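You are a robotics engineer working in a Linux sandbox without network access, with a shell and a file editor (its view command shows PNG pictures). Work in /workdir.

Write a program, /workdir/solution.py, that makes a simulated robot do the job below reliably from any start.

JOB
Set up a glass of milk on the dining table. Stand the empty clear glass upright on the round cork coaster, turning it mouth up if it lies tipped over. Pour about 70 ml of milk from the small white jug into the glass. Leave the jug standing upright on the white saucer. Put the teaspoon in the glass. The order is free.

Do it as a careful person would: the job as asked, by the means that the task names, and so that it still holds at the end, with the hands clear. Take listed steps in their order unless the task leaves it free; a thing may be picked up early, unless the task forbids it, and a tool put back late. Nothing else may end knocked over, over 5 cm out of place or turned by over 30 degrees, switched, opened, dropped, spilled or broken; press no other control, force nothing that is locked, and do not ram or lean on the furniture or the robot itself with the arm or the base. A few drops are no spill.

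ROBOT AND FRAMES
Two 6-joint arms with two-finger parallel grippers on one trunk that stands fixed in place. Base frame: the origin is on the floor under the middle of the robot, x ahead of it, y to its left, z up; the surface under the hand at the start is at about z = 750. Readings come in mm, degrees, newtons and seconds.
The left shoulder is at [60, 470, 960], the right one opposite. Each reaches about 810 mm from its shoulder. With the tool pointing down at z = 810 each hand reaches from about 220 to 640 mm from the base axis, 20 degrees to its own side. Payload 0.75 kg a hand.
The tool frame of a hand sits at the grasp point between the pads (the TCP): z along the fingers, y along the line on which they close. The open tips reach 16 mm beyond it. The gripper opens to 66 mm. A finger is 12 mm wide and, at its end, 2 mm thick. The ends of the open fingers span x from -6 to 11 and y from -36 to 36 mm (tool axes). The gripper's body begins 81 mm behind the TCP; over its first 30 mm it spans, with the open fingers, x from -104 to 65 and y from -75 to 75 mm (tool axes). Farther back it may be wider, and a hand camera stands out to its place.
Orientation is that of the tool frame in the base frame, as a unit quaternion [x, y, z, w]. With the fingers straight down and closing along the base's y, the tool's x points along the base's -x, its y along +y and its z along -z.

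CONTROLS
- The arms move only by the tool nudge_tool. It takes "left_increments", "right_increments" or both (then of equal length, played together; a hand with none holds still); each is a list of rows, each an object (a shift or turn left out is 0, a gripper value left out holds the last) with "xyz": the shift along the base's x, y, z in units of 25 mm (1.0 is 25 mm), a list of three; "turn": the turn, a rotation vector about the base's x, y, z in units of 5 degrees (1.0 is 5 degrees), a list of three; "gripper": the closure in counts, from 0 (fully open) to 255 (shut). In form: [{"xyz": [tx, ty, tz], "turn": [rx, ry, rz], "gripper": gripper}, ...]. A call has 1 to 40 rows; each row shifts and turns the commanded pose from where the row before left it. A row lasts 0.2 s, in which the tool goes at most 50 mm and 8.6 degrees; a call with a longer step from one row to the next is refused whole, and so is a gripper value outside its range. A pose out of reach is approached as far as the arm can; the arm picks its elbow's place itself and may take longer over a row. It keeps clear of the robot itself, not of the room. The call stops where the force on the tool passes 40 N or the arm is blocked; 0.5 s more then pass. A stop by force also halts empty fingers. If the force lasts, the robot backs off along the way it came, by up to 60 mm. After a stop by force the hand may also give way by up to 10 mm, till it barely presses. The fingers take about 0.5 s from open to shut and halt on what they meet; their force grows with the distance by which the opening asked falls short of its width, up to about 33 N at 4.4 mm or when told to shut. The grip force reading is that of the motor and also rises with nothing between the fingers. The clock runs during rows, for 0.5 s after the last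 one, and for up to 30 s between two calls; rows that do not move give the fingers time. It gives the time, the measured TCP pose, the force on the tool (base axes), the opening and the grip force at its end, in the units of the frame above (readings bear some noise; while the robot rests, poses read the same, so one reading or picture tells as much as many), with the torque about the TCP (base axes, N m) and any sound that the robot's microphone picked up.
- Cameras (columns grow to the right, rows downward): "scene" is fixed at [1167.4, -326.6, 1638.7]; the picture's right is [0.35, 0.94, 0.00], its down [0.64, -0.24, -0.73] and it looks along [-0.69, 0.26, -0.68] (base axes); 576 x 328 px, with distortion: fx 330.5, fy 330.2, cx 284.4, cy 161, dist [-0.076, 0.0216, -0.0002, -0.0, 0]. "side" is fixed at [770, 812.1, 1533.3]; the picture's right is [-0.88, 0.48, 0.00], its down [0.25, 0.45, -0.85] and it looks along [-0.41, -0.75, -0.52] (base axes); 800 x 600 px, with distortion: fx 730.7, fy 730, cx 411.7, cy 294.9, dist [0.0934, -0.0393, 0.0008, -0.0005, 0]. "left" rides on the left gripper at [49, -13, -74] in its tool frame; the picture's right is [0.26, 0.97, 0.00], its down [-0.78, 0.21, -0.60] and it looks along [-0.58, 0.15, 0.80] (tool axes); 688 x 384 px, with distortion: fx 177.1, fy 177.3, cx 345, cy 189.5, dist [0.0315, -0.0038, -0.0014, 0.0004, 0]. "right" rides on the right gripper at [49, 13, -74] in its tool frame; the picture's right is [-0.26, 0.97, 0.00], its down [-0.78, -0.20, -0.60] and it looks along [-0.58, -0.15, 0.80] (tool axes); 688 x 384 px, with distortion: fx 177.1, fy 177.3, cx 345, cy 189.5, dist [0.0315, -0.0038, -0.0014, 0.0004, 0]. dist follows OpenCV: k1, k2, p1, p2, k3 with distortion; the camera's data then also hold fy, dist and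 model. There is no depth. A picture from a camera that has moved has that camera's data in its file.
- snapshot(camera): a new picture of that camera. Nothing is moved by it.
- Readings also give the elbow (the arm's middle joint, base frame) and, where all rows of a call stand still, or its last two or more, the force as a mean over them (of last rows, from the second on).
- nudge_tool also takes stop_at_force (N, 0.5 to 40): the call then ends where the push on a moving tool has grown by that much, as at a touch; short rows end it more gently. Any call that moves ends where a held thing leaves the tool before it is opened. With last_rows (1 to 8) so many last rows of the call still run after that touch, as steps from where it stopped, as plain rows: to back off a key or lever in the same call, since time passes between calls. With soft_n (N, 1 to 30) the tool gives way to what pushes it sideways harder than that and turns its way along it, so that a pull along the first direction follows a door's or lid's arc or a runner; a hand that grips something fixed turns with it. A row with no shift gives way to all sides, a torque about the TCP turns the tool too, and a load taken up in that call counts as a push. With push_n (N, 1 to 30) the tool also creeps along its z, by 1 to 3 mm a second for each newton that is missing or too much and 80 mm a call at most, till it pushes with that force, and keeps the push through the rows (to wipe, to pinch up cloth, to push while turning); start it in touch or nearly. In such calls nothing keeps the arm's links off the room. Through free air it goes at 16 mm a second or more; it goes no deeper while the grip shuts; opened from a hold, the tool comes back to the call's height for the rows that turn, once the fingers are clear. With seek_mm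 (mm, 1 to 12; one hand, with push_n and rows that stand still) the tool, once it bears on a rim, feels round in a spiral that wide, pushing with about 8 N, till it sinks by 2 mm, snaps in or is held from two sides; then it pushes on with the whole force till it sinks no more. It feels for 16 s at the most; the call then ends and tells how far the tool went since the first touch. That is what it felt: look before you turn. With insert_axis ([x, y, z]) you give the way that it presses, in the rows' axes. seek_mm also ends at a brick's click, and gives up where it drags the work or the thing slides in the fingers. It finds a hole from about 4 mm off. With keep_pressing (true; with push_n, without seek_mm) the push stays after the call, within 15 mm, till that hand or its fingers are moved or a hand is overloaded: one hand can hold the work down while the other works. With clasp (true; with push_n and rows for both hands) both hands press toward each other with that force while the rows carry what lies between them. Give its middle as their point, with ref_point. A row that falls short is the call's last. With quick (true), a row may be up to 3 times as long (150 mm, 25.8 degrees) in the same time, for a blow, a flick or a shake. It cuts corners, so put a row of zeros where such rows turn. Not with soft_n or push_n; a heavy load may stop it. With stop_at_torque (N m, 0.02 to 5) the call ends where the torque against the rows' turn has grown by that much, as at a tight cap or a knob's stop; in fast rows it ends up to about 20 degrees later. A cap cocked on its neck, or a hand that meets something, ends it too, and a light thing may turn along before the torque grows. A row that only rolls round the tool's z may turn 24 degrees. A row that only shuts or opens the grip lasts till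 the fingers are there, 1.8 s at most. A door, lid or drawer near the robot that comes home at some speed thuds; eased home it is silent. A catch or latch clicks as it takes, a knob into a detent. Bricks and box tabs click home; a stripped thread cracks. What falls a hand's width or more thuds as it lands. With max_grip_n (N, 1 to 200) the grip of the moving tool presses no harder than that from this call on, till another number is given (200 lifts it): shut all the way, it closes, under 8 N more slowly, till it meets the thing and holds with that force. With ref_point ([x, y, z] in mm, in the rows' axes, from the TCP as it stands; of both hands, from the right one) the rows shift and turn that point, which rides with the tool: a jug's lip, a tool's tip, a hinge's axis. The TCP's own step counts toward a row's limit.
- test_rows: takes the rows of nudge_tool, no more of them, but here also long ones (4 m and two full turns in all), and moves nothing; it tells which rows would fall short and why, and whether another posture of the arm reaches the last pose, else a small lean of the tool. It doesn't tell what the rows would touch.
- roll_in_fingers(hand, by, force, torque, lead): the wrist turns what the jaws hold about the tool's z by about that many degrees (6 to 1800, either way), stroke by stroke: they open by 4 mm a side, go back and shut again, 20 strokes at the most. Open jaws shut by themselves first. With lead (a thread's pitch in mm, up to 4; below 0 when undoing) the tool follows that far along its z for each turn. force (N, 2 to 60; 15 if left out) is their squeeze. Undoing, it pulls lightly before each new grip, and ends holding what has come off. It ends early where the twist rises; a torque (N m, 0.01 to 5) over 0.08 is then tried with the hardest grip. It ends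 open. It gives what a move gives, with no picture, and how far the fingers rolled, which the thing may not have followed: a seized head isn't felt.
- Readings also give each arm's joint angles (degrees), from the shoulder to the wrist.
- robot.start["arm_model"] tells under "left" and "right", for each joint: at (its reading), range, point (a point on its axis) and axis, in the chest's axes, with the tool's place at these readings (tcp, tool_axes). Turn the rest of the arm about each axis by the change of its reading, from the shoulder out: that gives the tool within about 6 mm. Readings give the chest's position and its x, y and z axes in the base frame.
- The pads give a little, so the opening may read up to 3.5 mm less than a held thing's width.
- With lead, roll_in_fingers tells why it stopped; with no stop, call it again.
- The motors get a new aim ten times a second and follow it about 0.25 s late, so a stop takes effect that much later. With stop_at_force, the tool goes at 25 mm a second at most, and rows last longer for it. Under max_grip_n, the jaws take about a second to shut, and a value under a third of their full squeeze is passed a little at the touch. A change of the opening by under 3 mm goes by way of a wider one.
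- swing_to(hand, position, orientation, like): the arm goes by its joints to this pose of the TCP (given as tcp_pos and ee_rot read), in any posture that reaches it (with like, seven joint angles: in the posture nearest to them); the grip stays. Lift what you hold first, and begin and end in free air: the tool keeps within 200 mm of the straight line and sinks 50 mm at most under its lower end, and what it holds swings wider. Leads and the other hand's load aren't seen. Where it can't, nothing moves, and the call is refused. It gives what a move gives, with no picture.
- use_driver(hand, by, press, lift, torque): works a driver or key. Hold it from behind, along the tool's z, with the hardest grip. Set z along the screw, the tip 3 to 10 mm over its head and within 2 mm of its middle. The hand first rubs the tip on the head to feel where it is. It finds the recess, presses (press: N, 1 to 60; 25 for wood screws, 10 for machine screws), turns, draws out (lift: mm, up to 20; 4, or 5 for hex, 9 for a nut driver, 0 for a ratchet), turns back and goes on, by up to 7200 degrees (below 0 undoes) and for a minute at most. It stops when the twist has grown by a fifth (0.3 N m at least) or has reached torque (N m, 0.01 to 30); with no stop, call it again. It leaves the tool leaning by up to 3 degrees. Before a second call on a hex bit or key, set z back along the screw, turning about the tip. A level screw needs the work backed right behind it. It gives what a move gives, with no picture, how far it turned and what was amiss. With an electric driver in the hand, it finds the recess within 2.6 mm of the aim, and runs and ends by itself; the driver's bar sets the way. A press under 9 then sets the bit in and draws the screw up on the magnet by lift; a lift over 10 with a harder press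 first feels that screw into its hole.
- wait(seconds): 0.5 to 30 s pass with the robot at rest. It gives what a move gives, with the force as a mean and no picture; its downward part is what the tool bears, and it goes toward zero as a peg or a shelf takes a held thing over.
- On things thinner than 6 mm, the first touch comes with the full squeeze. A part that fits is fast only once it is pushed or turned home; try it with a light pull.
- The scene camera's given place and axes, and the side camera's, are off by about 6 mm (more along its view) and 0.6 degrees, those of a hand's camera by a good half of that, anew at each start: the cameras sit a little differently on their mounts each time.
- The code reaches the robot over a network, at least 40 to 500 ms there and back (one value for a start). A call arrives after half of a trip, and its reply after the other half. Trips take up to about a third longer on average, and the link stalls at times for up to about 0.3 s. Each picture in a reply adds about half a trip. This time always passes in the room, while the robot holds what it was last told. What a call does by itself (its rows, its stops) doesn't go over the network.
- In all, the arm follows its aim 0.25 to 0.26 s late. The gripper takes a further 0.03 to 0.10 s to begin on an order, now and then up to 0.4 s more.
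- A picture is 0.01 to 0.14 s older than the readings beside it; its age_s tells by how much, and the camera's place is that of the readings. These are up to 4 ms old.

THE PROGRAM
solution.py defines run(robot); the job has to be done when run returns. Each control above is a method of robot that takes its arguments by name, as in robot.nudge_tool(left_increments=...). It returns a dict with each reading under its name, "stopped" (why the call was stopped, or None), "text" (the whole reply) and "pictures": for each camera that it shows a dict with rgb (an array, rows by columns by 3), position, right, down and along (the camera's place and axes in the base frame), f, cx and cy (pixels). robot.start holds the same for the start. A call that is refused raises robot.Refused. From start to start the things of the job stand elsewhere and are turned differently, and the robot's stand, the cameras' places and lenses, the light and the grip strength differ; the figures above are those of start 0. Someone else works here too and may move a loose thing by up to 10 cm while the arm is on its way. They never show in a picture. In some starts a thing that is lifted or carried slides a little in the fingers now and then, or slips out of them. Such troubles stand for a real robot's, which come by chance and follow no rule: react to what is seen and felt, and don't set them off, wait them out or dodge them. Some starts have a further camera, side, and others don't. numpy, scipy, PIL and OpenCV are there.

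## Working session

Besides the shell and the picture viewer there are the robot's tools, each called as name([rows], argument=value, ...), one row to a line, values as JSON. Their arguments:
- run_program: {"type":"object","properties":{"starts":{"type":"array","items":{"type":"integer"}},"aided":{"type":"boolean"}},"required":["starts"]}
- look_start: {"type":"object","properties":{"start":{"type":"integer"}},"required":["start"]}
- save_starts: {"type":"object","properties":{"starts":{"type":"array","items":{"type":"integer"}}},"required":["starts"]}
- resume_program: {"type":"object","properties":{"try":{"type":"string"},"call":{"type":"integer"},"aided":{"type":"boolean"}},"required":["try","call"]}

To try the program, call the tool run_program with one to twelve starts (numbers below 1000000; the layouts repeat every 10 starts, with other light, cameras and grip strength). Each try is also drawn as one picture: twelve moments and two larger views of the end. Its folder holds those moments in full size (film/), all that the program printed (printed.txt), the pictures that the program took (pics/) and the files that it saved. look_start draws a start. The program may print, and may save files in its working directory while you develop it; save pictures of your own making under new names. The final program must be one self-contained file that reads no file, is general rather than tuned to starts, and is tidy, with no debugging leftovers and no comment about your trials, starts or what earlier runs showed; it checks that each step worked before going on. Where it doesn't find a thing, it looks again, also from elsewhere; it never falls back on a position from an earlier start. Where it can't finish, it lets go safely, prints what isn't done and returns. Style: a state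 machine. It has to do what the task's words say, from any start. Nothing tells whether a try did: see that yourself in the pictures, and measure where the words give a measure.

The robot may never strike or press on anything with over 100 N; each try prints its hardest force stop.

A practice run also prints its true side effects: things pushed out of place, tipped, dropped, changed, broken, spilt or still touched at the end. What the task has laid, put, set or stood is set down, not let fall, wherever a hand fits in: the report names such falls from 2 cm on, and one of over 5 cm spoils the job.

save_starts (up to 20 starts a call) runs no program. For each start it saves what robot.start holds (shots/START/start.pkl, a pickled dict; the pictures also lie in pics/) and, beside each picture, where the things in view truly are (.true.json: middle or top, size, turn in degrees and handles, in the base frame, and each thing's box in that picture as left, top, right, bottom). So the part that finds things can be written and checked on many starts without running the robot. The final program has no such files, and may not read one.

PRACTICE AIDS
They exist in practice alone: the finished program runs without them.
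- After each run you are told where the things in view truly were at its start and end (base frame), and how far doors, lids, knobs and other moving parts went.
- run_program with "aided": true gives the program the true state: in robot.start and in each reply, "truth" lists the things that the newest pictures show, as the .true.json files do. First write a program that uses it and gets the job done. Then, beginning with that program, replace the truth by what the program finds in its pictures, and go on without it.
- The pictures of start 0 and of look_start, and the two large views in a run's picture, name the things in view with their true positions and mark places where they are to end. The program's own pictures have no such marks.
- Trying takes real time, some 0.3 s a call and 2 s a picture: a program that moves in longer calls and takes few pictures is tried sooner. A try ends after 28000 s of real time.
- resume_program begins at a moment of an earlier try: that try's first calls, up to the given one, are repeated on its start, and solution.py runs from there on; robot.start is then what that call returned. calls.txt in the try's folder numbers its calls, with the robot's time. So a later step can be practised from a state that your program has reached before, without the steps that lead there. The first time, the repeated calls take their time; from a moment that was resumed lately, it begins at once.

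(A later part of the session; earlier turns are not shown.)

```bash
cd /workdir && cat src/f_belief.py src/g_search.py src/h_scene.py
```

```text
# ---------------------------------------------------------------- fitting outlines, and the estimate of all places

FEWEST_MARKS = 20       # a shorter piece of outline fits too many places


def before_wood(eye, points, screens):
    """Which points are seen against the bare table, with nothing before or behind them."""
    rays = points - eye
    behind = eye + rays * np.maximum((TABLE - eye[2]) / np.minimum(rays[:, 2:], -1e-3), 1.0)
    bare = ((behind[:, :2] > TABLE_LOW) & (behind[:, :2] < TABLE_HIGH)).all(axis=1)
    return bare & in_sight(eye, behind, screens)


def in_sight(eye, points, screens):
    seen = np.ones(len(points), bool)
    for screen in screens:
        seen[seen] = ~screen.hides(eye, points[seen])
    return seen


class Sighting:
    """The fit of things' outlines to one picture, from coarse to fine.

    The unknowns are a twist of the camera and one of each thing, with the given covariance."""

    def __init__(self, view, poses, prior, screens, hints=None):
        self.view, self.poses, self.things, self.screens = view, poses, list(poses), screens
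        self.count, self.shown, self.support = {}, {}, {}
        self.twists = np.concatenate([np.zeros(6)] + [poses[t].twist_to((hints or poses)[t]) for t in poses])
        for narrowing in (0.1, 0.05, 0.0) if hints else (1.0, 0.6, 0.3, 0.1, 0.0):
            start = self.twists
            rows, misses, reaches = self.measure(prior * narrowing ** 2)
            for _ in range(4):
                left = misses + rows @ (self.twists - start)
                weight = 1 / (1 + (left / np.maximum(0.6, reaches / 4)) ** 2) / np.maximum(1.5, reaches / 2) ** 2
                self.information = rows.T @ (rows * weight[:, None])
                self.pull = self.information @ start - rows.T @ (weight * misses)
                self.twists = prior @ np.linalg.solve(np.eye(len(prior)) + self.information @ prior, self.pull)

    def pose(self, thing):
        return self.poses[thing].nudged(self.twists.reshape(-1, 6)[1 + self.things.index(thing)])

    def judged(self):
        return [thing for thing in self.things if self.count[thing] >= FEWEST_MARKS]

    def measure(self, doubt):
        """Each found edge's miss, and how it changes with the twists.

        Misses are counted in pixels, or in 0.7 mm where a thing is so near that this is more."""
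        view, pivot = self.view, self.view.tool.p
        eye = view.pose.turned(self.twists[3:6], pivot).shifted(self.twists[:3])
        back = eye.inverse()
        rows, notes = [np.zeros((0, len(doubt)))], [np.zeros((0, 2))]
        for k, thing in enumerate(self.things):
            pose, whole, votes, before = self.pose(thing), 0, [np.zeros(0)], len(rows)
            screens = [screen for screen in self.screens if screen is not thing]
            for points, normals, channel, needs_wood in thing.marks(view, back @ pose):
                points, whole = pose(points), whole + len(points)
                seen = view.shows(back(points))
                seen[seen] = (before_wood if needs_wood else in_sight)(eye.p, points[seen], screens)
                if not seen.any():
                    continue
                points, normals = points[seen], normals[seen]
                pixels = view.pixels(back(points))
                slope = np.stack([((view.pixels(back(points + 0.1 * axis)) - pixels) * normals).sum(axis=1) / 0.1
                                  for axis in np.eye(3)], axis=1)
                scale = np.maximum(1.0, 0.7 * np.linalg.norm(slope, axis=1, keepdims=True))
                slope /= scale
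                block = np.zeros((len(points), len(doubt)))
                block[:, :6] = -np.c_[slope, np.radians(np.cross(points - pivot, slope))]
                block[:, 6 * k + 6:6 * k + 12] = np.c_[slope, np.radians(np.cross(points - pose.p, slope))]
                reach = np.clip(np.round(3 * np.sqrt(abs(np.mean(((block @ doubt) * block).sum(axis=1))))), 3, 24)
                offset, contrast = view.edges(channel, pixels, normals * scale, reach)
                found = contrast > thing.contrast
                rows.append(block[found])
                notes.append(np.c_[-offset, np.full(len(offset), reach)][found])
                votes.append(np.where(found & (np.abs(offset) < (1.4 if channel == 'rough' else 1.0)), 1.0, -0.3))
            votes = np.concatenate(votes)
            if len(votes) < FEWEST_MARKS:
                del rows[before:], notes[before:]
            self.count[thing], self.shown[thing] = len(votes), len(votes) / max(whole, 1)
            self.support[thing] = votes.sum() / max(len(votes), 1)
        return (np.vstack(rows), *np.vstack(notes).T)


class Belief:
    """One Gaussian estimate of the hands' reading errors and the places of all things."""

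    def __init__(self, items):
        ends = np.cumsum([item.size for item in items])
        self.slots = {item: slice(end - item.size, end) for item, end in zip(items, ends)}
        self.cov = np.zeros((ends[-1], ends[-1]))

    def restart(self, item, spread):
        """Forgets what ties the item to the others and gives it this spread."""
        self.loosen(item, spread, 0.0)

    def loosen(self, item, spread, keep=1.0):
        slot = self.slots[item]
        self.cov[slot, :] *= np.reshape(keep, (-1, 1))
        self.cov[:, slot] *= keep
        self.cov[slot, slot] += item.spread(spread)

    def mapping(self, items):
        matrix = np.zeros((6 * len(items), len(self.cov)))
        for k, item in enumerate(items):
            for owner, block in item.links():
                matrix[6 * k:6 * k + 6, self.slots[owner]] += block
        return matrix

    def doubt(self, view, thing):
        """How uncertain the thing's place is across the camera's line of sight, in mm."""
        shift = np.hstack([-carried(thing.pose.p - view.tool.p)[:3], np.eye(6)[:3]]) @ self.mapping([view.hand, thing])
        across = cross_matrix(unit(thing.pose.p - view.pose.p)) @ shift
        return np.sqrt(np.trace(across @ self.cov @ across.T))

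    def fit(self, view, things, screens, hints=None, loose=None):
        """Fits things to a fresh picture without changing the estimate; loose adds spreads to some items."""
        mapping = self.mapping([view.hand] + things)
        added = np.concatenate([(loose or {}).get(item, np.zeros(6)) for item in [view.hand] + things])
        prior = mapping @ self.cov @ mapping.T + np.diag(added ** 2)
        return Sighting(view, {thing: thing.pose for thing in things}, prior, screens, hints)

    def accept(self, sighting):
        mapping = self.mapping([sighting.view.hand] + sighting.things)
        shared = self.cov @ mapping.T
        gain = shared @ np.linalg.inv(np.eye(len(mapping)) + sighting.information @ mapping @ shared)
        self.cov -= gain @ sighting.information @ shared.T
        self.cov = (self.cov + self.cov.T) / 2
        change = gain @ sighting.pull
        for item, slot in self.slots.items():
            if change[slot].any():
                item.correct(change[slot])
        sighting.view.tool = sighting.view.hand.pose


class Hand(Arm):
    """An arm whose readings are corrected by what its camera has seen.

    The correction is made of joint offsets, a fixed offset of the tool, and a rest that fades with travel."""

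    size = 18
    PASSING = np.array([1.8, 1.8, 1.8, 0.3, 0.3, 0.3])
    SPREAD = np.r_[[2.0] * 6, [4.0] * 3, [1.5] * 3, PASSING]

    def __init__(self, robot, side):
        super().__init__(robot, side)
        self.errors = np.zeros(self.size)
        self.given_mount = self.reading.inverse() @ camera_pose(robot.start['pictures'][side])
        self.mount = self.given_mount
        self.last_look, self.aligned = self.reading, False
        self.load, self.way_out = None, []

    def true_pose(self, q):
        e = self.errors
        return (self.forward(q + e[:6]) @ Pose(e[6:9], turn(e[9:12]))).nudged(e[12:])

    def solve(self, pose):
        """The joint readings at which the tool truly has this pose."""
        e = self.errors
        return self.joints(pose.nudged(-e[12:]) @ Pose(e[6:9], turn(e[9:12])).inverse()) - e[:6]

    @property
    def pose(self):
        return self.true_pose(self.q)

    @property
    def target(self):
        return self.true_pose(self.wanted)

    def links(self):
        elbow, wrist, axes, tool = self.chain(self.q + self.errors[:6])
        origins = np.array([self.shoulder, self.shoulder, elbow, wrist, wrist, wrist])
        joints = np.c_[np.radians(np.cross(axes, tool.p - origins)), axes].T
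        return [(self, np.hstack([joints, np.kron(np.eye(2), tool.R), np.eye(6)]))]

    @staticmethod
    def spread(sizes):
        return np.diag(np.square(sizes))

    def correct(self, change):
        self.errors += change

    def balls(self, q, opening):
        """Centres and radii of balls that cover the fingers, the hand and the arm."""
        elbow, wrist, _, _ = self.chain(q + self.errors[:6])
        local = np.vstack([both_fingers(FINGER_BALLS[:, :3], opening), HAND_BALLS[:, :3]])
        centres = np.vstack([self.true_pose(q)(local), np.linspace(wrist, elbow, 7)[1:]])
        return centres, np.r_[FINGER_BALLS[:, 3], FINGER_BALLS[:, 3], HAND_BALLS[:, 3], [38.0] * 6]

    def hides(self, eye, points):
        centres, radii = self.balls(self.q, self.width)
        rays, offsets = points - eye, centres - eye
        share = np.clip(rays @ offsets.T / (rays ** 2).sum(axis=1, keepdims=True), 0, 1)
        return (np.linalg.norm(share[..., None] * rays[:, None] - offsets, axis=2) < radii + 5).any(axis=1)

    def photograph(self, belief):
        picture = self.robot.snapshot(camera=self.side)['pictures'][self.side]
        self.reading = camera_pose(picture) @ self.given_mount.inverse()
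        self.q = self.joints(self.reading)
        length, angle = self.last_look.gap(self.reading)
        keep = np.exp(-0.08 - length / 400 - angle / 90)
        self.errors[12:] *= keep
        belief.loosen(self, np.r_[np.zeros(12), self.PASSING * np.sqrt(1 - keep ** 2)], np.r_[np.ones(12), [keep] * 6])
        self.last_look = self.reading
        return View(picture, self)


# ---------------------------------------------------------------- searching the table

CELL = 3.0
GRID = np.stack(np.meshgrid(*map(np.arange, TABLE_LOW, TABLE_HIGH, (CELL, CELL)), [TABLE], indexing='ij'), -1)[:, :, 0]


def evidence(views, tone, depth, level):
    """For each cell at this height, how surely nearly all views show something unlike wood there."""
    layers = []
    for view in views:
        local = view.pose.inverse()(GRID + level * UP)
        pixels = view.pixels(local)
        seen = (view.sample('free', pixels) > 0.9) & (local[..., 2] > 15)
        value = np.log(view.sample(tone, pixels) + 8)
        if seen.any():
            layers.append(np.where(seen, np.clip((value - np.percentile(value[seen], 35)) / depth, 0, 1), 2.0))
    layers = np.sort(layers + [np.full(GRID.shape[:2], 2.0)], axis=0)
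    rank = (layers < 2).sum(axis=0) // 4
    return np.take_along_axis(layers, rank[None], axis=0)[0].astype(np.float32)


def template(parts, rest, level):
    """A shape's section at this height and a band around it, as masks on the grid."""
    mask = np.zeros((71, 71), np.uint8)
    for part in map(rest, parts):
        if part[:, 2].min() - 7 < TABLE + level < part[:, 2].max() + 7:
            outline = cv2.convexHull((16 * (part[:, 1::-1] / CELL + 35)).astype(np.int32))
            cv2.fillConvexPoly(mask, outline, 1, shift=4)
    away = cv2.distanceTransform(1 - mask, cv2.DIST_L2, 3)
    return mask.astype(np.float32), ((away > 1) & (away < 6)).astype(np.float32)


def candidates(views, thing, count):
    """The poses at which the thing would best explain what stands out from the wood."""
    maps, found = lru_cache(None)(partial(evidence, views)), []
    for rest in thing.rests():
        score = 0.0
        for tone, depth, level, parts in thing.cues(rest):
            seen, (inside, band) = maps(tone, depth, level), template(parts, rest, level)
            score += cv2.filter2D(np.where(seen > 1, 0.2, seen).astype(np.float32), -1,
                                  inside / inside.sum() - band / band.sum(), borderType=cv2.BORDER_REPLICATE)
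        peaks = np.argwhere(score == ndimage.maximum_filter(score, 15))
        for cell in sorted(map(tuple, peaks), key=score.__getitem__)[-3:]:
            found.append((score[cell], rest.shifted(GRID[cell] - TABLE * UP)))
    chosen = []
    for _, pose in sorted(found, key=lambda entry: -entry[0]):
        alike = [apart(pose(thing.middle), other(thing.middle)) < 25 and pose.gap(other)[1] < 40 for other in chosen]
        if not any(alike) and sum(abs(pose.tilt - other.tilt) < 45 for other in chosen) < count:
            chosen.append(pose)
    return chosen


def examine(views, thing, pose, known, leeway):
    """Refines a guess of a resting thing's pose in the nearest views; returns the support for it and the pose."""
    near = [view for view in views if view.shows(view.pose.inverse()([pose(thing.middle)]))[0]]
    near.sort(key=lambda view: np.linalg.norm(view.pose.p - pose.p))
    support = 0.0
    for length, angle in ((5, 8), (3, 4)):
        prior = np.diag(np.r_[np.zeros(6), thing.freedom(pose, length, angle) + leeway] ** 2)
        fits = [Sighting(view, {thing: pose}, prior, known) for view in near[:6]]
        weights = np.array([fit.shown[thing] ** 2 for fit in fits])
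        if weights.sum() < 0.2:
            return 0.0, pose
        supports = np.array([max(fit.support[thing], 0.01) for fit in fits])
        support = weights @ supports / (weights.sum() + 0.1)
        pose = pose.nudged(np.average([fit.twists[6:] for fit in fits], 0, weights * supports ** 3))
    return support, pose


def seated(thing, pose, known):
    """A vessel's pose at the height of what it stands on."""
    if pose.tilt > 20 or not isinstance(thing, (Glass, Jug)):
        return pose
    tops = [base.top for base in known if isinstance(base, (Coaster, Saucer)) and apart(base.pose.p, pose.p) < 45]
    return Pose([*pose.p[:2], TABLE + max(tops, default=0.0)], pose.R)


def search(views, thing, known, leeway=0.0, least=0.0):
    """The pose of a thing that rests on the table, or None if no place convinces.

    Leeway lets it float and lean as well, to make up for errors in the camera's place."""
    for view in views:
        view.mask(known)
    guesses = [seated(thing, pose, known) for pose in candidates(views, thing, 6)]
    support, pose = max((examine(views, thing, pose, known, leeway) for pose in guesses), key=lambda entry: entry[0])
    return pose if support > max(thing.convincing, least) else None


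# ---------------------------------------------------------------- the scene as it is known

VAGUE = 16.0        # the doubt about a place beyond which its outline is searched for
LEEWAY = np.array([0.0, 0.0, 15.0, 3.0, 3.0, 0.0])


def inner_radius(level):
    return GLASS_FOOT - GLASS_WALL + (GLASS_RIM - GLASS_FOOT) * level / GLASS_HEIGHT


def far_edges(glass, eye, levels):
    """For each level, points on the far side of a liquid's surface in the glass."""
    away = heading(glass.pose.inverse()(eye)) + 180
    arc = np.array([towards(away + angle) for angle in range(-48, 49, 4)])
    return glass.pose([inner_radius(level) * arc + level * UP for level in levels])


def milk_in(glass, view):
    """Millilitres in the glass, from the far edge of the milk's white surface."""
    levels = np.arange(0.0, 70.0, 0.25)
    pixels = view.project(far_edges(glass, view.pose.p, levels))
    white, plain = (np.median(view.sample(channel, pixels), axis=1) for channel in ('white', 'plain'))
    fall = -ndimage.gaussian_filter1d(white, 4, order=1) * (levels > GLASS_FLOOR) * (levels < 64)
    edge = np.argmax(fall * (np.minimum.accumulate(plain) > 55)[np.maximum(np.arange(len(levels)) - 16, 0)])
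    inside, outside = white[:max(edge - 12, 1)].mean(), white[edge + 16]
    if edge == 0 or inside < 1.4 * outside or inside < 70:
        return 0.0
    return np.pi * inner_radius((levels[edge] + GLASS_FLOOR) / 2) ** 2 * (levels[edge] - GLASS_FLOOR) / 1000


def dark_share(glass, view, milk):
    """The part of the milk's surface that something darker breaks or hides."""
    level = GLASS_FLOOR + 1000 * milk / (np.pi * inner_radius(GLASS_FLOOR + 10) ** 2)
    surface = np.vstack([ring(radius, level, 3 * radius) for radius in range(2, 28, 2)])
    white = view.sample('white', view.project(glass.pose(surface))[None])
    return np.mean(white < 0.5 * np.median(white))


class Scene:
    """The hands and the things, kept up to date by looking."""

    def __init__(self, robot):
        self.hands = [Hand(robot, 'right'), Hand(robot, 'left')]
        self.things = [Saucer(), Coaster(), Jug(), Tin(), Spoon(), Glass()]
        self.saucer, self.coaster, self.jug, self.tin, self.spoon, self.glass = self.things
        self.landmarks = self.things[:3]
        self.belief = Belief(self.hands + self.things)
        self.milk, self.poured = 0.0, False
        for hand in self.hands:
            self.belief.restart(hand, hand.SPREAD)

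    def other(self, hand):
        return self.hands[hand is self.hands[0]]

    def known(self):
        return [thing for thing in self.things if not thing.lost]

    def holding(self):
        return any(hand.load for hand in self.hands)

    def missing(self):
        return [thing for thing in self.things if thing.lost and thing is not self.tin]

    def stands_on(self, thing, base, within):
        if thing.lost or base.lost or thing.holder:
            return False
        return thing.pose.tilt < 20 and apart(thing.pose.p, base.pose.p) < within

    def is_covered(self, base):
        return base in (self.saucer, self.coaster) and any(self.stands_on(v, base, 40) for v in (self.glass, self.jug))

    def glass_is_placed(self):
        return self.stands_on(self.glass, self.coaster, 12)

    def jug_is_placed(self):
        return self.stands_on(self.jug, self.saucer, 12)

    def lay(self, thing, pose, length=4.0, angle=5.0):
        """Enters a thing as resting at this pose."""
        if thing.holder:
            thing.holder.load = thing.holder = None
        thing.place, thing.base, thing.lost, thing.misses = pose, None, False, 0
        self.belief.restart(thing, thing.freedom(pose, length, angle))
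        for vessel in (self.glass, self.jug):
            if not (vessel.lost or vessel.holder):
                vessel.place = seated(vessel, vessel.place, self.known())

    def attach(self, thing, hand, grasp):
        """Enters a thing as held, halfway between where it was and how it will hang."""
        before = hand.pose.inverse() @ thing.pose
        thing.place = grasp.held.nudged(grasp.held.twist_to(before) * (thing is not self.spoon) / 2)
        thing.holder, hand.load = hand, thing
        self.belief.restart(thing, thing.freedom(thing.pose, 3, 7))

    def lose(self, thing):
        if thing.holder or thing.base:
            self.lay(thing, thing.pose)
        thing.lost = True

    def look(self, hand, surveying=False):
        """Corrects the estimate by a new picture. Returns the view and the things that it shows in their places."""
        view = hand.photograph(self.belief)
        if surveying:
            self.anchor(view)
        things, screens = self.known(), self.known() + [self.other(hand)]
        if self.spoon.holder or self.spoon.base:        # off the table its mirroring outline misleads
            things.remove(self.spoon)
        if not hand.aligned:
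            things = [thing for thing in things if self.belief.doubt(view, thing) < VAGUE]
        if hand.load in things:
            self.follow(view, hand.load, screens)
        for thing in things:
            if thing.holder:
                self.belief.loosen(thing, thing.freedom(thing.pose, 0.8, 1.5))
        sighting = self.belief.fit(view, things, screens)
        if self.weak(sighting):
            sighting = self.refit(sighting)
        self.belief.accept(sighting)
        seen = [t for t in sighting.judged() if sighting.support[t] > 0.6 * t.convincing]
        for thing in seen:
            thing.misses = 0
        return view, seen

    def follow(self, view, thing, screens):
        """Finds out whether a held thing has slid in the fingers."""
        places = [thing.place.shifted([0, 0, way]) for way in (0, 7, 14, 21)]
        spread, rated = thing.freedom(thing.pose, 2.5, 5), []
        for place in places:
            with supposing(thing, place=place):
                fit = self.belief.fit(view, [thing], screens, loose={thing: spread})
            rated.append(fit.support[thing] * fit.count[thing] / (fit.count[thing] + 20))
        if max(rated) > max(rated[0] + 0.12, 0.3):
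            thing.place = places[np.argmax(rated)]
            self.belief.restart(thing, spread)

    @staticmethod
    def weak(sighting):
        return [thing for thing in sighting.judged() if sighting.support[thing] < thing.convincing]

    def refit(self, sighting):
        """Tries whether the hand is off or things have shifted a little, and leaves out those that are gone."""
        view, screens, things = sighting.view, sighting.screens, list(sighting.things)
        retry = self.belief.fit(view, things, screens, loose={view.hand: 3 * Hand.PASSING})
        if len(self.weak(retry)) + 1 < len(self.weak(sighting)):
            self.belief.loosen(view.hand, np.r_[np.zeros(12), 3 * Hand.PASSING])
            sighting = retry
        sound = [thing for thing in things if thing not in self.weak(sighting)]
        for thing in self.weak(sighting):
            spread = thing.freedom(thing.pose, *((3, 6) if thing.holder else (9, 12)))
            retry = self.belief.fit(view, sound + [thing], screens, loose={thing: spread})
            if retry.count[thing] >= 30 and retry.support[thing] > max(thing.convincing, sighting.support[thing]) + 0.2:
                self.belief.loosen(thing, spread)
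            elif sighting.support[thing] < thing.convincing / 2:
                things.remove(thing)
                thing.misses += sighting.shown[thing] > 0.4 and not self.is_covered(thing)
        return self.belief.fit(view, things, screens)

    def anchor(self, view):
        """Searches one picture for the landmarks that are known too vaguely to be tracked, and fits the hand to them.

        The first hand to find one sets the frame; the other is aligned once both have found the same."""
        hand, eye, hints = view.hand, view.pose.p, {}
        sure = [thing for thing in self.known() if self.belief.doubt(view, thing) < VAGUE]
        with contextlib.ExitStack() as found:
            for thing in self.landmarks:
                if thing in sure or thing.holder or (thing.lost and self.is_aligned()):
                    continue
                pose = search([view], thing, sure + list(hints), LEEWAY, 0.72 * thing.lost)
                if pose and thing.lost:
                    self.lay(thing, Pose([*pose.p[:2], TABLE], rot_z(pose.yaw)), 60, 10)
                if pose and unit(pose.p - eye) @ unit(thing.pose.p - eye) > 0.97 and pose.gap(thing.pose)[1] < 30:
                    hints[thing] = pose
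                    thing.witnesses.add(hand)
                    found.enter_context(supposing(thing, place=pose))
        if hints:
            self.belief.accept(self.belief.fit(view, list(hints), [], hints))
            hand.aligned |= not self.other(hand).aligned
        if any(len(thing.witnesses) == 2 for thing in hints):
            hand.aligned = self.other(hand).aligned = True

    def is_aligned(self):
        return all(hand.aligned for hand in self.hands)

    def find(self, views, things):
        """Searches these views for those of the things that are lost or were missed in their places."""
        for thing in things:
            if thing.misses >= 2 and not thing.holder:
                self.lose(thing)
        for thing in things:
            pose = search(views, thing, self.known()) if thing.lost and views else None
            if pose:
                self.lay(thing, pose, 6, 6)
```

```bash
cd /workdir && cat src/i_plan.py src/j_errands.py src/k_moves.py
```

```text
# ---------------------------------------------------------------- planning

PLATFORM_FRONT, PLATFORM_TOP, POST_FRONT = 195.0, 805.0, 40.0
CARRY_HEIGHT, HOVER_HEIGHT = 28.0, 135.0
POUR_TILTS = (0, 20, 30, 42, 55, 68, 80)
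LEAST_VIEW = {'pour': 0.7, 'dip': 0.45}     # the share of the milk's far edge that the watching hand has to see
RESERVE = 4.0       # the ease that a step planned ahead needs beyond that of a step taken at once

Pick = namedtuple('Pick', 'ease hand thing grasp')


class Goal:
    """Where to take a held thing: its poses from the arrival to the end, relative to a base or to the room.

    The kind is 'rest', 'pour' or 'dip'; leads_on tells whether the job can go on from there."""

    def __init__(self, kind, steps, base, yaw, leads_on=lambda: True, cost=0.0):
        self.kind, self.steps, self.base, self.yaw, self.leads_on, self.cost = kind, steps, base, yaw, leads_on, cost
        self.lookouts = []

    def placed(self, pose):
        return pose.shifted(self.base.pose.p) if self.base else pose

    @property
    def poses(self):
        return [self.placed(step) for step in self.steps]


def pouring(yaw, tilt):
    """The jug's pose from the foot of the glass; its lip comes over the glass as it tilts."""
    back, above = np.interp(tilt, (0, 20, 30), (80, 58, 12)), np.interp(tilt, (0, 20, 30, 55), (38, 44, 48, 25))
    R = rot_z(yaw) @ rot_y(-tilt)
    return Pose(back * towards(yaw) + (GLASS_HEIGHT + above) * UP - R @ JUG_LIP, R)


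def dipping(yaw, pitch, height):
    """The spoon's pose from the foot of the glass, with the tip of its bowl at this height."""
    R = rot_z(yaw) @ rot_y(pitch)
    return Pose(18 * towards(yaw) + height * UP - R @ SPOON_TIP, R)


def joint_line(hand, start, end):
    count = 1
    while True:
        path = np.linspace(start, end, count + 1)
        poses = [hand.forward(q) for q in path]
        longest = max(max(np.divide(a.gap(b), (28, 6))) for a, b in zip(poses, poses[1:]))
        if longest < 1:
            return list(path[1:])
        count = max(count + 1, int(count * longest))


def joint_path(hand, poses, least=-8.0):
    """The joint readings along tool poses, or None where the arm cannot follow them."""
    path = [hand.wanted]
    for pose in poses:
        path.append(hand.solve(pose))
        if hand.slack(path[-1]) < min(least, hand.slack(path[0]) - 1) or np.abs(path[-1] - path[-2]).max() > 30:
            return None
    return path[1:]


class Planner:
    """Chooses grasps, goals and ways that the arms can follow without touching anything."""

    def __init__(self, scene):
        self.scene = scene
        self.tried, self.blind = [], []     # tool poses of the picks so far, and of lookouts that showed nothing

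    def room(self, hand, q, opening, load=None, held=None, spare=(), alone=False):
        """The least distance from an arm and its load to anything else.

        Spare names things that may be touched; the fingers and the load may then touch the table as well."""
        centres, radii = hand.balls(q, opening)
        body = slice(2 * len(FINGER_BALLS), len(radii))
        if load:
            centres = np.vstack([centres, (hand.true_pose(q) @ held)(load.skin)])
            radii = np.r_[radii, np.zeros(len(load.skin))]
        gaps = [(centres[:, 2] - TABLE - radii)[body if spare else slice(None)],
                np.maximum(centres[:, 0] - PLATFORM_FRONT, centres[:, 2] - PLATFORM_TOP) - radii,
                np.maximum(centres[:, 0] - POST_FRONT, np.abs(centres[:, 1]) - 60) - radii]
        for thing in self.scene.things:
            riding = thing.holder is hand or (load and load in (thing, thing.base))
            if thing.place and not riding and thing not in spare:
                near = np.linalg.norm(centres - thing.centre, axis=1) < 180
                gaps.append(thing.distance(centres[near]) - radii[near])
        if not alone:
            other = self.scene.other(hand)
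            others, sizes = other.balls(other.q, other.width)
            gaps.append((np.linalg.norm(centres[:, None] - others, axis=2) - sizes).min(axis=1) - radii - 15)
        return np.concatenate(gaps).min()

    def is_clear(self, hand, path, margin, least_at_end):
        """Whether a path keeps this margin, or at least as much room as its ends have."""
        def room(q):
            return self.room(hand, q, hand.width, hand.load, hand.load and hand.load.place)
        least = min(margin, room(hand.wanted) - 2, max(room(path[-1]) - 2, least_at_end))
        return all(room(q) > least for q in path)

    def swing(self, hand, pose, least_at_end=0.0):
        """A way for a hand by its joints, with the arm raised as far as need be."""
        start, end = hand.wanted, hand.solve(pose)
        for first, last in sorted(itertools.product((0, 12, 25, 40), repeat=2), key=sum):
            corners = [start, start - [0, first, 0, 0, 0, 0], end - [0, last, 0, 0, 0, 0], end]
            path = [q for a, b in zip(corners, corners[1:]) if (a != b).any() for q in joint_line(hand, a, b)] or [end]
            lows = [(c[:, 2] - r).min() for c, r in (hand.balls(q, hand.width) for q in [start] + path)]
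            high = min(lows) > min(lows[0], lows[-1], TABLE + HOVER_HEIGHT) - 8
            if high and self.is_clear(hand, path, 30, least_at_end):
                return path
        raise Setback(f'there is no free way for the {hand.side} hand')

    def carry(self, hand, pose):
        """A way that takes the hand's load to this pose, as low and as short as can be."""
        load = hand.load
        middle = Pose(load.middle)
        grip = (load.place @ middle).inverse()
        start, end = hand.target @ load.place @ middle, pose @ middle
        twist = start.twist_to(end)
        across = unit(np.cross(UP, twist[:3]))
        ways = itertools.product((0, 20, 50, 100), (0, 50, -50, 100, -100, 160, -160, 230, -230), (0, 180))
        for rise, aside, spin in sorted(ways, key=lambda way: 4 * way[0] + abs(way[1]) + way[2]):
            via = start.nudged(twist / 2).turned(spin * UP).shifted(aside * across)
            corners = [start] + [corner.shifted(rise * UP) for corner in (start, via, end)] + [end]
            poses = [p @ grip for a, b in zip(corners, corners[1:]) if sum(a.gap(b)) > 0.1 for p in a.line_to(b, 12, 4)]
            path = joint_path(hand, poses or [end @ grip], -4.0)
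            if path and self.is_clear(hand, path, 16, -np.inf):
                return path
        if load is self.scene.spoon:
            return self.swing(hand, end @ grip)
        raise Setback(f'there is no free way for the {load.name}')

    @staticmethod
    def approach(hand, thing, grasp):
        """The tool's poses for a grasp: high above it, just before it and at it."""
        at = thing.pose @ grasp.tool
        before = at.shifted(-(grasp.depth + 20) * at.R[:, 2])
        rise = max(TABLE + HOVER_HEIGHT - min(before(FINGER_TIP)[2], before(HAND_BALLS[:, :3])[:, 2].min() - 17), 10)
        return [before.shifted(rise * (UP + 0.2 * towards(heading(hand.shoulder - at.p)))), before, at]

    def picks(self, thing):
        """The grasps that a hand can reach, the easiest first."""
        found = []
        for grasp, hand in itertools.product(thing.grasps(), self.scene.hands):
            at = thing.pose @ grasp.tool
            if hand.slack(hand.solve(at)) < 0 or sum(sum(at.gap(other)) < 30 for other in self.tried) > 2:
                continue
            path = np.array([hand.solve(pose) for pose in self.approach(hand, thing, grasp)])
            slack = min(map(hand.slack, path))
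            if slack > 0 and np.abs(np.diff(path, axis=0)).max() < 60:
                room = min(self.room(hand, q, thing.opening, spare=[thing], alone=True)
                           for q in (*path, path[:2].mean(axis=0)))
                if room > 3:
                    found.append(Pick(min(slack, 1.5 * (room - 3), 25), hand, thing, grasp))
        return sorted(found, key=lambda pick: pick.grasp.cost - pick.ease)

    def served(self, hand, thing, held, goals, least, start):
        """The goals that are easy enough for a thing held like this, each with its ease, the easiest first."""
        grip, rated = held.inverse(), []
        for goal in self.suited(held, goals):
            if hand.slack(hand.solve(goal.placed(goal.steps[-1]) @ grip)) < least:
                continue
            path = np.array([hand.solve(pose @ grip) for pose in goal.poses])
            slack = min(*map(hand.slack, path), 25)
            if slack >= least and np.abs(np.diff(path, axis=0)).max() < 50:
                rated.append((np.abs(path[0] - start).sum() / 30 - slack + goal.cost, slack, goal, path))
        for _, slack, goal, path in sorted(rated, key=lambda entry: entry[0]):
            spare = [thing, goal.base, self.scene.coaster if goal.base is self.scene.glass else None]
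            rooms = [self.room(hand, q, 20, thing, held, spare, True) for q in path]
            rooms.append(self.room(hand, path[-1], 20, spare=[thing], alone=True) + 8)
            if min(rooms) > 7 + 0.75 * least and goal.leads_on():
                yield slack, goal

    def best_goal(self, hand, goals, least):
        """The easiest of the goals to which the hand can carry its load, in view of the other hand if need be."""
        held = hand.load.place
        for _, goal in itertools.islice(self.served(hand, hand.load, held, goals, least, hand.q), 8):
            with contextlib.suppress(Setback):
                way, work = self.carry(hand, goal.poses[0]), [hand.solve(pose @ held.inverse()) for pose in goal.poses]
                if goal.kind != 'rest':
                    goal.lookouts = self.lookouts(self.scene.other(hand), way, work, LEAST_VIEW[goal.kind])
                if goal.kind == 'rest' or goal.lookouts:
                    return goal
        return None

    def best_pick(self, thing, goals, least, least_of_pick):
        """The pick that serves one of the goals best, or None."""
        rated = []
        for pick in [pick for pick in self.picks(thing) if pick.ease >= least_of_pick][:16] if goals else ():
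            if rated and max(rated)[0] >= pick.ease - pick.grasp.cost:
                break
            start = pick.hand.solve(thing.pose @ pick.grasp.tool)
            served = next(self.served(pick.hand, thing, pick.grasp.held, goals, least, start), None)
            if served:
                rated.append((min(served[0], pick.ease) - pick.grasp.cost, len(rated), pick))
        return max(rated)[2] if rated else None

    @staticmethod
    def suited(held, goals):
        """Milk is poured with the fingers by the jug's handle, and a spoon dipped with them near its end."""
        tip = held.inverse()(FINGER_TIP)
        fit = {'rest': True, 'pour': abs(heading(tip)) < 60, 'dip': tip[0] < -28}
        return [goal for goal in goals if fit[goal.kind]]

    def lookouts(self, hand, way, work, least_view):
        """Poses from which a hand sees the milk in the glass while the other comes this way and works there."""
        worker, glass, found = self.scene.other(hand), self.scene.glass, []
        screens = [thing for thing in self.scene.known() if thing not in (glass, self.scene.coaster)]
        for yaw, lean, distance in itertools.product(range(0, 360, 12), (42, 52, 62), (165, 230, 320)):
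            R = pointing(yaw, lean)
            pose = Pose(glass.centre - R @ [22, 0, distance], R)
            q, eye = hand.solve(pose), (pose @ hand.mount).p
            if hand.slack(q) < 2 or any(pose.gap(other)[0] < 60 for other in self.blind):
                continue
            rooms, views, marks = [], [], np.vstack(far_edges(glass, eye, (GLASS_FLOOR + 6, GLASS_FLOOR + 20)))
            for q_worker in work + way[::3]:
                with supposing(worker, q=q_worker):
                    rooms.append(self.room(hand, q, FULL_OPENING))
                    if len(views) < len(work):
                        views.append(before_wood(eye, marks, [worker] + screens).mean())
            if min(rooms) > 20 and min(views) > least_view:
                merit = min(hand.slack(q), 15) + min(*rooms, 45) / 2 + 60 * min(views)
                found.append((merit - abs(lean - 52) / 4 - distance / 4, pose))
        return [pose for _, pose in sorted(found, key=lambda entry: -entry[0])]


# ---------------------------------------------------------------- what to move next, and where

LANDING_TILT = 8.0
SPOTS = [np.array([x, y, TABLE]) for x in range(290, 500, 50) for y in range(-450, 310, 50)]


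class Errands:
    """The goals for each thing from which the job can be finished with a given ease."""

    def __init__(self, planner, least):
        self.planner, self.scene, self.least = planner, planner.scene, least

    def due(self):
        """The things that may bring the job forward now."""
        scene = self.scene
        if scene.glass.pose.tilt > 45:
            return [scene.glass, scene.jug, scene.spoon]
        if not scene.poured:
            return [scene.glass, scene.jug] if not scene.glass_is_placed() else [scene.jug, scene.glass]
        left = [(scene.jug, scene.jug_is_placed()), (scene.glass, scene.glass_is_placed()),
                (scene.spoon, scene.spoon.base)]
        return [thing for thing, done in left if not done][:1]

    def choices(self, thing):
        """The direct goals for a thing, and those on the bare table that serve as a stop on the way."""
        scene, can = self.scene, self.can
        if thing is scene.glass:
            direct = self.onto(scene.coaster, thing, self.can_pour) if not scene.glass_is_placed() else []
            return direct, self.aside(thing, lambda: can(thing, self.onto(scene.coaster, thing)) and self.can_pour())
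        if scene.glass.pose.tilt > 45:
            return [], self.aside(thing, self.frees_glass) if thing.holder or not self.frees_glass() else []
        if thing is scene.spoon:
            direct = self.dips()
        else:
            direct = self.onto(scene.saucer, thing) if scene.poured else self.pours()
        return direct, self.aside(thing, lambda: can(thing, direct))

    def can(self, thing, goals):
        return self.planner.best_pick(thing, goals, self.least + RESERVE, self.least + RESERVE) is not None

    def can_pour(self):
        return self.scene.poured or self.can(self.scene.jug, self.pours())

    def frees_glass(self):
        return any(pick.ease >= self.least + RESERVE for pick in self.planner.picks(self.scene.glass))

    def pours(self):
        return [Goal('pour', [pouring(yaw, tilt) for tilt in POUR_TILTS], self.scene.glass, yaw)
                for yaw in range(0, 360, 15)]

    def dips(self):
        return [Goal('dip', [dipping(yaw, pitch, z) for z in (GLASS_HEIGHT + 22, GLASS_FLOOR)], self.scene.glass, yaw)
                for yaw in range(0, 360, 15) for pitch in (65, 72)]

    def onto(self, base, thing, test=None):
        """Where the arm is too short, a vessel comes down on the near edge of its foot and settles from there."""
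        upright = self.rests(thing, base.top * UP, base, range(0, 360, 15), test)
        shoulder = min((hand.shoulder for hand in self.scene.hands), key=partial(apart, base.pose.p))
        near = towards(heading(shoulder - base.pose.p))
        lean = partial(Pose.turned, vector=LANDING_TILT * np.cross(UP, near))
        return upright + [Goal('rest', [lean(step, about=step.p + 30 * near) for step in goal.steps], base, goal.yaw,
                               goal.leads_on, 6.0) for goal in upright]

    def aside(self, thing, test=None):
        others = [other for other in self.scene.things if other.place and other is not thing and not other.base]
        free = [spot for spot in SPOTS if all(other.distance(spot + 10 * UP) > 65 for other in others)]
        return [goal for spot in free for goal in self.rests(thing, spot, None, range(0, 360, 30), test)]

    def nearby(self, thing):
        """Lists of goals on the bare table for a held thing, from right beneath it to farther off."""
        pose, spots = thing.pose, self.aside(thing)
        beneath = self.rests(thing, np.r_[pose.p[:2], TABLE], None, [pose.yaw], None, 12.0)
        return [beneath] + [[goal for goal in spots if apart(goal.steps[0].p, pose.p) < way] for way in (70, 150, 900)]

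    def rests(self, thing, point, base, yaws, test, height=CARRY_HEIGHT):
        """Goals that set a thing down at a point, provided that the test then holds."""
        @lru_cache(None)
        def holds(yaw):
            with supposing(thing, place=Pose(point + (base.pose.p if base else 0), rot_z(yaw)), holder=None):
                return not test or test()

        return [Goal('rest', [Pose(point + z * UP, rot_z(yaw)) for z in (height, 0)], base, yaw,
                     partial(holds, 0 if thing is self.scene.glass else yaw)) for yaw in yaws]


# ---------------------------------------------------------------- moves

PARKING = (300, 430, 1060, 30, 0)
THICKEST = 13.0     # no wall or handle that is pinched here is wider


def post(hand, x, y, z, yaw, lean):
    """A pose given for the right hand, with y outward and the yaw towards the middle; mirrored for the left."""
    return Pose([x, -y * hand.sign, z], pointing(yaw * hand.sign, lean))


class Moves:
    """The moves and checks that the states are made of. Each raises a Setback where it fails."""

    def __init__(self, robot):
        self.robot, self.scene = robot, Scene(robot)
        self.planner = Planner(self.scene)

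    def swing(self, hand, pose, least_at_end=0.0):
        hand.run(self.planner.swing(hand, pose, least_at_end))

    @staticmethod
    def glide(hand, pose, step=8.0, within=None):
        """Takes the tool straight to a pose."""
        path = joint_path(hand, hand.target.line_to(pose, step, step / 3), -14.0)
        if not path:
            raise Setback(f'a pose is out of reach of the {hand.side} arm')
        hand.run(path)
        if within:
            hand.settle(within)

    def bring(self, hand, pose, step=5.0, within=1.5):
        """Takes the hand's load straight to a pose."""
        self.glide(hand, pose @ hand.load.place.inverse(), step, within)
        self.check_grip(hand)

    def carry(self, hand, pose):
        """Takes the hand's load to a pose by a free way, looking now and then."""
        path, reach = self.planner.carry(hand, pose), hand.load.reach()
        for stretch in np.array_split(path, 1 + len(path) // 14):
            self.check_hold(hand, min(reach - 4, hand.load.secure))
            hand.run(stretch)
            self.check_grip(hand)
            self.watch(hand)

    def withdraw(self, hand):
        while hand.way_out:
            self.glide(hand, hand.way_out[-1])
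            hand.way_out.pop()

    def park(self, hand):
        pose = post(hand, *PARKING)
        if not hand.load and hand.pose.gap(pose)[0] > 40:
            self.swing(hand, pose)

    def sweep(self, hand, places):
        """The views from these places; a hand with a load looks from where it is."""
        if hand.load:
            return [self.scene.look(hand)[0]]
        self.park(self.scene.other(hand))
        hand.grip(FULL_OPENING)
        views, early = [], []
        for place in itertools.chain(places, early):
            with contextlib.suppress(Setback):
                self.swing(hand, post(hand, *place), 30.0)
                view, _ = self.scene.look(hand, surveying=True)
                if hand.aligned:
                    views.append(view)
                elif place not in early:
                    early.append(place)
        return views

    @staticmethod
    def press_down(hand, height, give, deepest=-30.0):
        """Lowers the tool in small steps until it trails by give, or by more where that comes early.

        height() is the gap that is thought to be left."""
        pose, bias = hand.target, hand.bias.copy()
        for _ in range(16):
            pose = pose.shifted(-3 * UP)
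            hand.run([hand.solve(pose)])
            hand.bias = bias.copy()
            if hand.pose.p[2] - pose.p[2] > give + np.clip(1.5 * height(), 0, 7) or height() < deepest:
                if height() > 9:
                    break
                return
        raise Setback(f'the {hand.side} hand did not come down where it should')

    def watch(self, hand, *needed):
        """Looks, and stops the work if a thing has gone from its place or the needed things are not seen."""
        for _ in range(2):
            view, seen = self.scene.look(hand)
            unseen = [thing for thing in needed if thing not in seen]
            if not unseen:
                break
        for thing in self.scene.known():
            if not thing.holder and (thing in unseen or thing.misses >= 3):
                self.scene.lose(thing)
                raise Setback(f'the {thing.name} is not seen where it was')
        return view

    @staticmethod
    def is_gripping(hand):
        return hand.load.thinnest < hand.width < THICKEST

    def check_grip(self, hand):
        if not self.is_gripping(hand):
            raise Setback(f'the {hand.load.name} is not between the fingers')

    @staticmethod
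    def check_hold(hand, least):
        if hand.load.reach() < least:
            raise Setback(f'the {hand.load.name} has slid in the fingers')

    def let_go(self, hand):
        """Opens the fingers and draws them back the way they point."""
        hand.grip(hand.load.opening)
        back = hand.pose.shifted(-(hand.load.reach() + 20) * hand.pose.R[:, 2])
        hand.way_out = [back.shifted(35 * UP), back]

    def look_on(self, hand, goal):
        """Posts a hand where it will see the glass while the other takes its load to a goal there."""
        for pose in goal.lookouts:
            with contextlib.suppress(Setback):
                way = self.planner.swing(hand, pose)
                break
        else:
            raise Setback(f'the {hand.side} hand finds no place to watch the glass from')
        hand.grip(FULL_OPENING)
        hand.run(way)
        self.watch(hand)
        if self.scene.glass.misses:
            self.watch_glass(hand)

    def watch_glass(self, observer):
        try:
            return self.watch(observer, self.scene.glass)
        except Setback:
            self.planner.blind.append(observer.pose)
            raise
```

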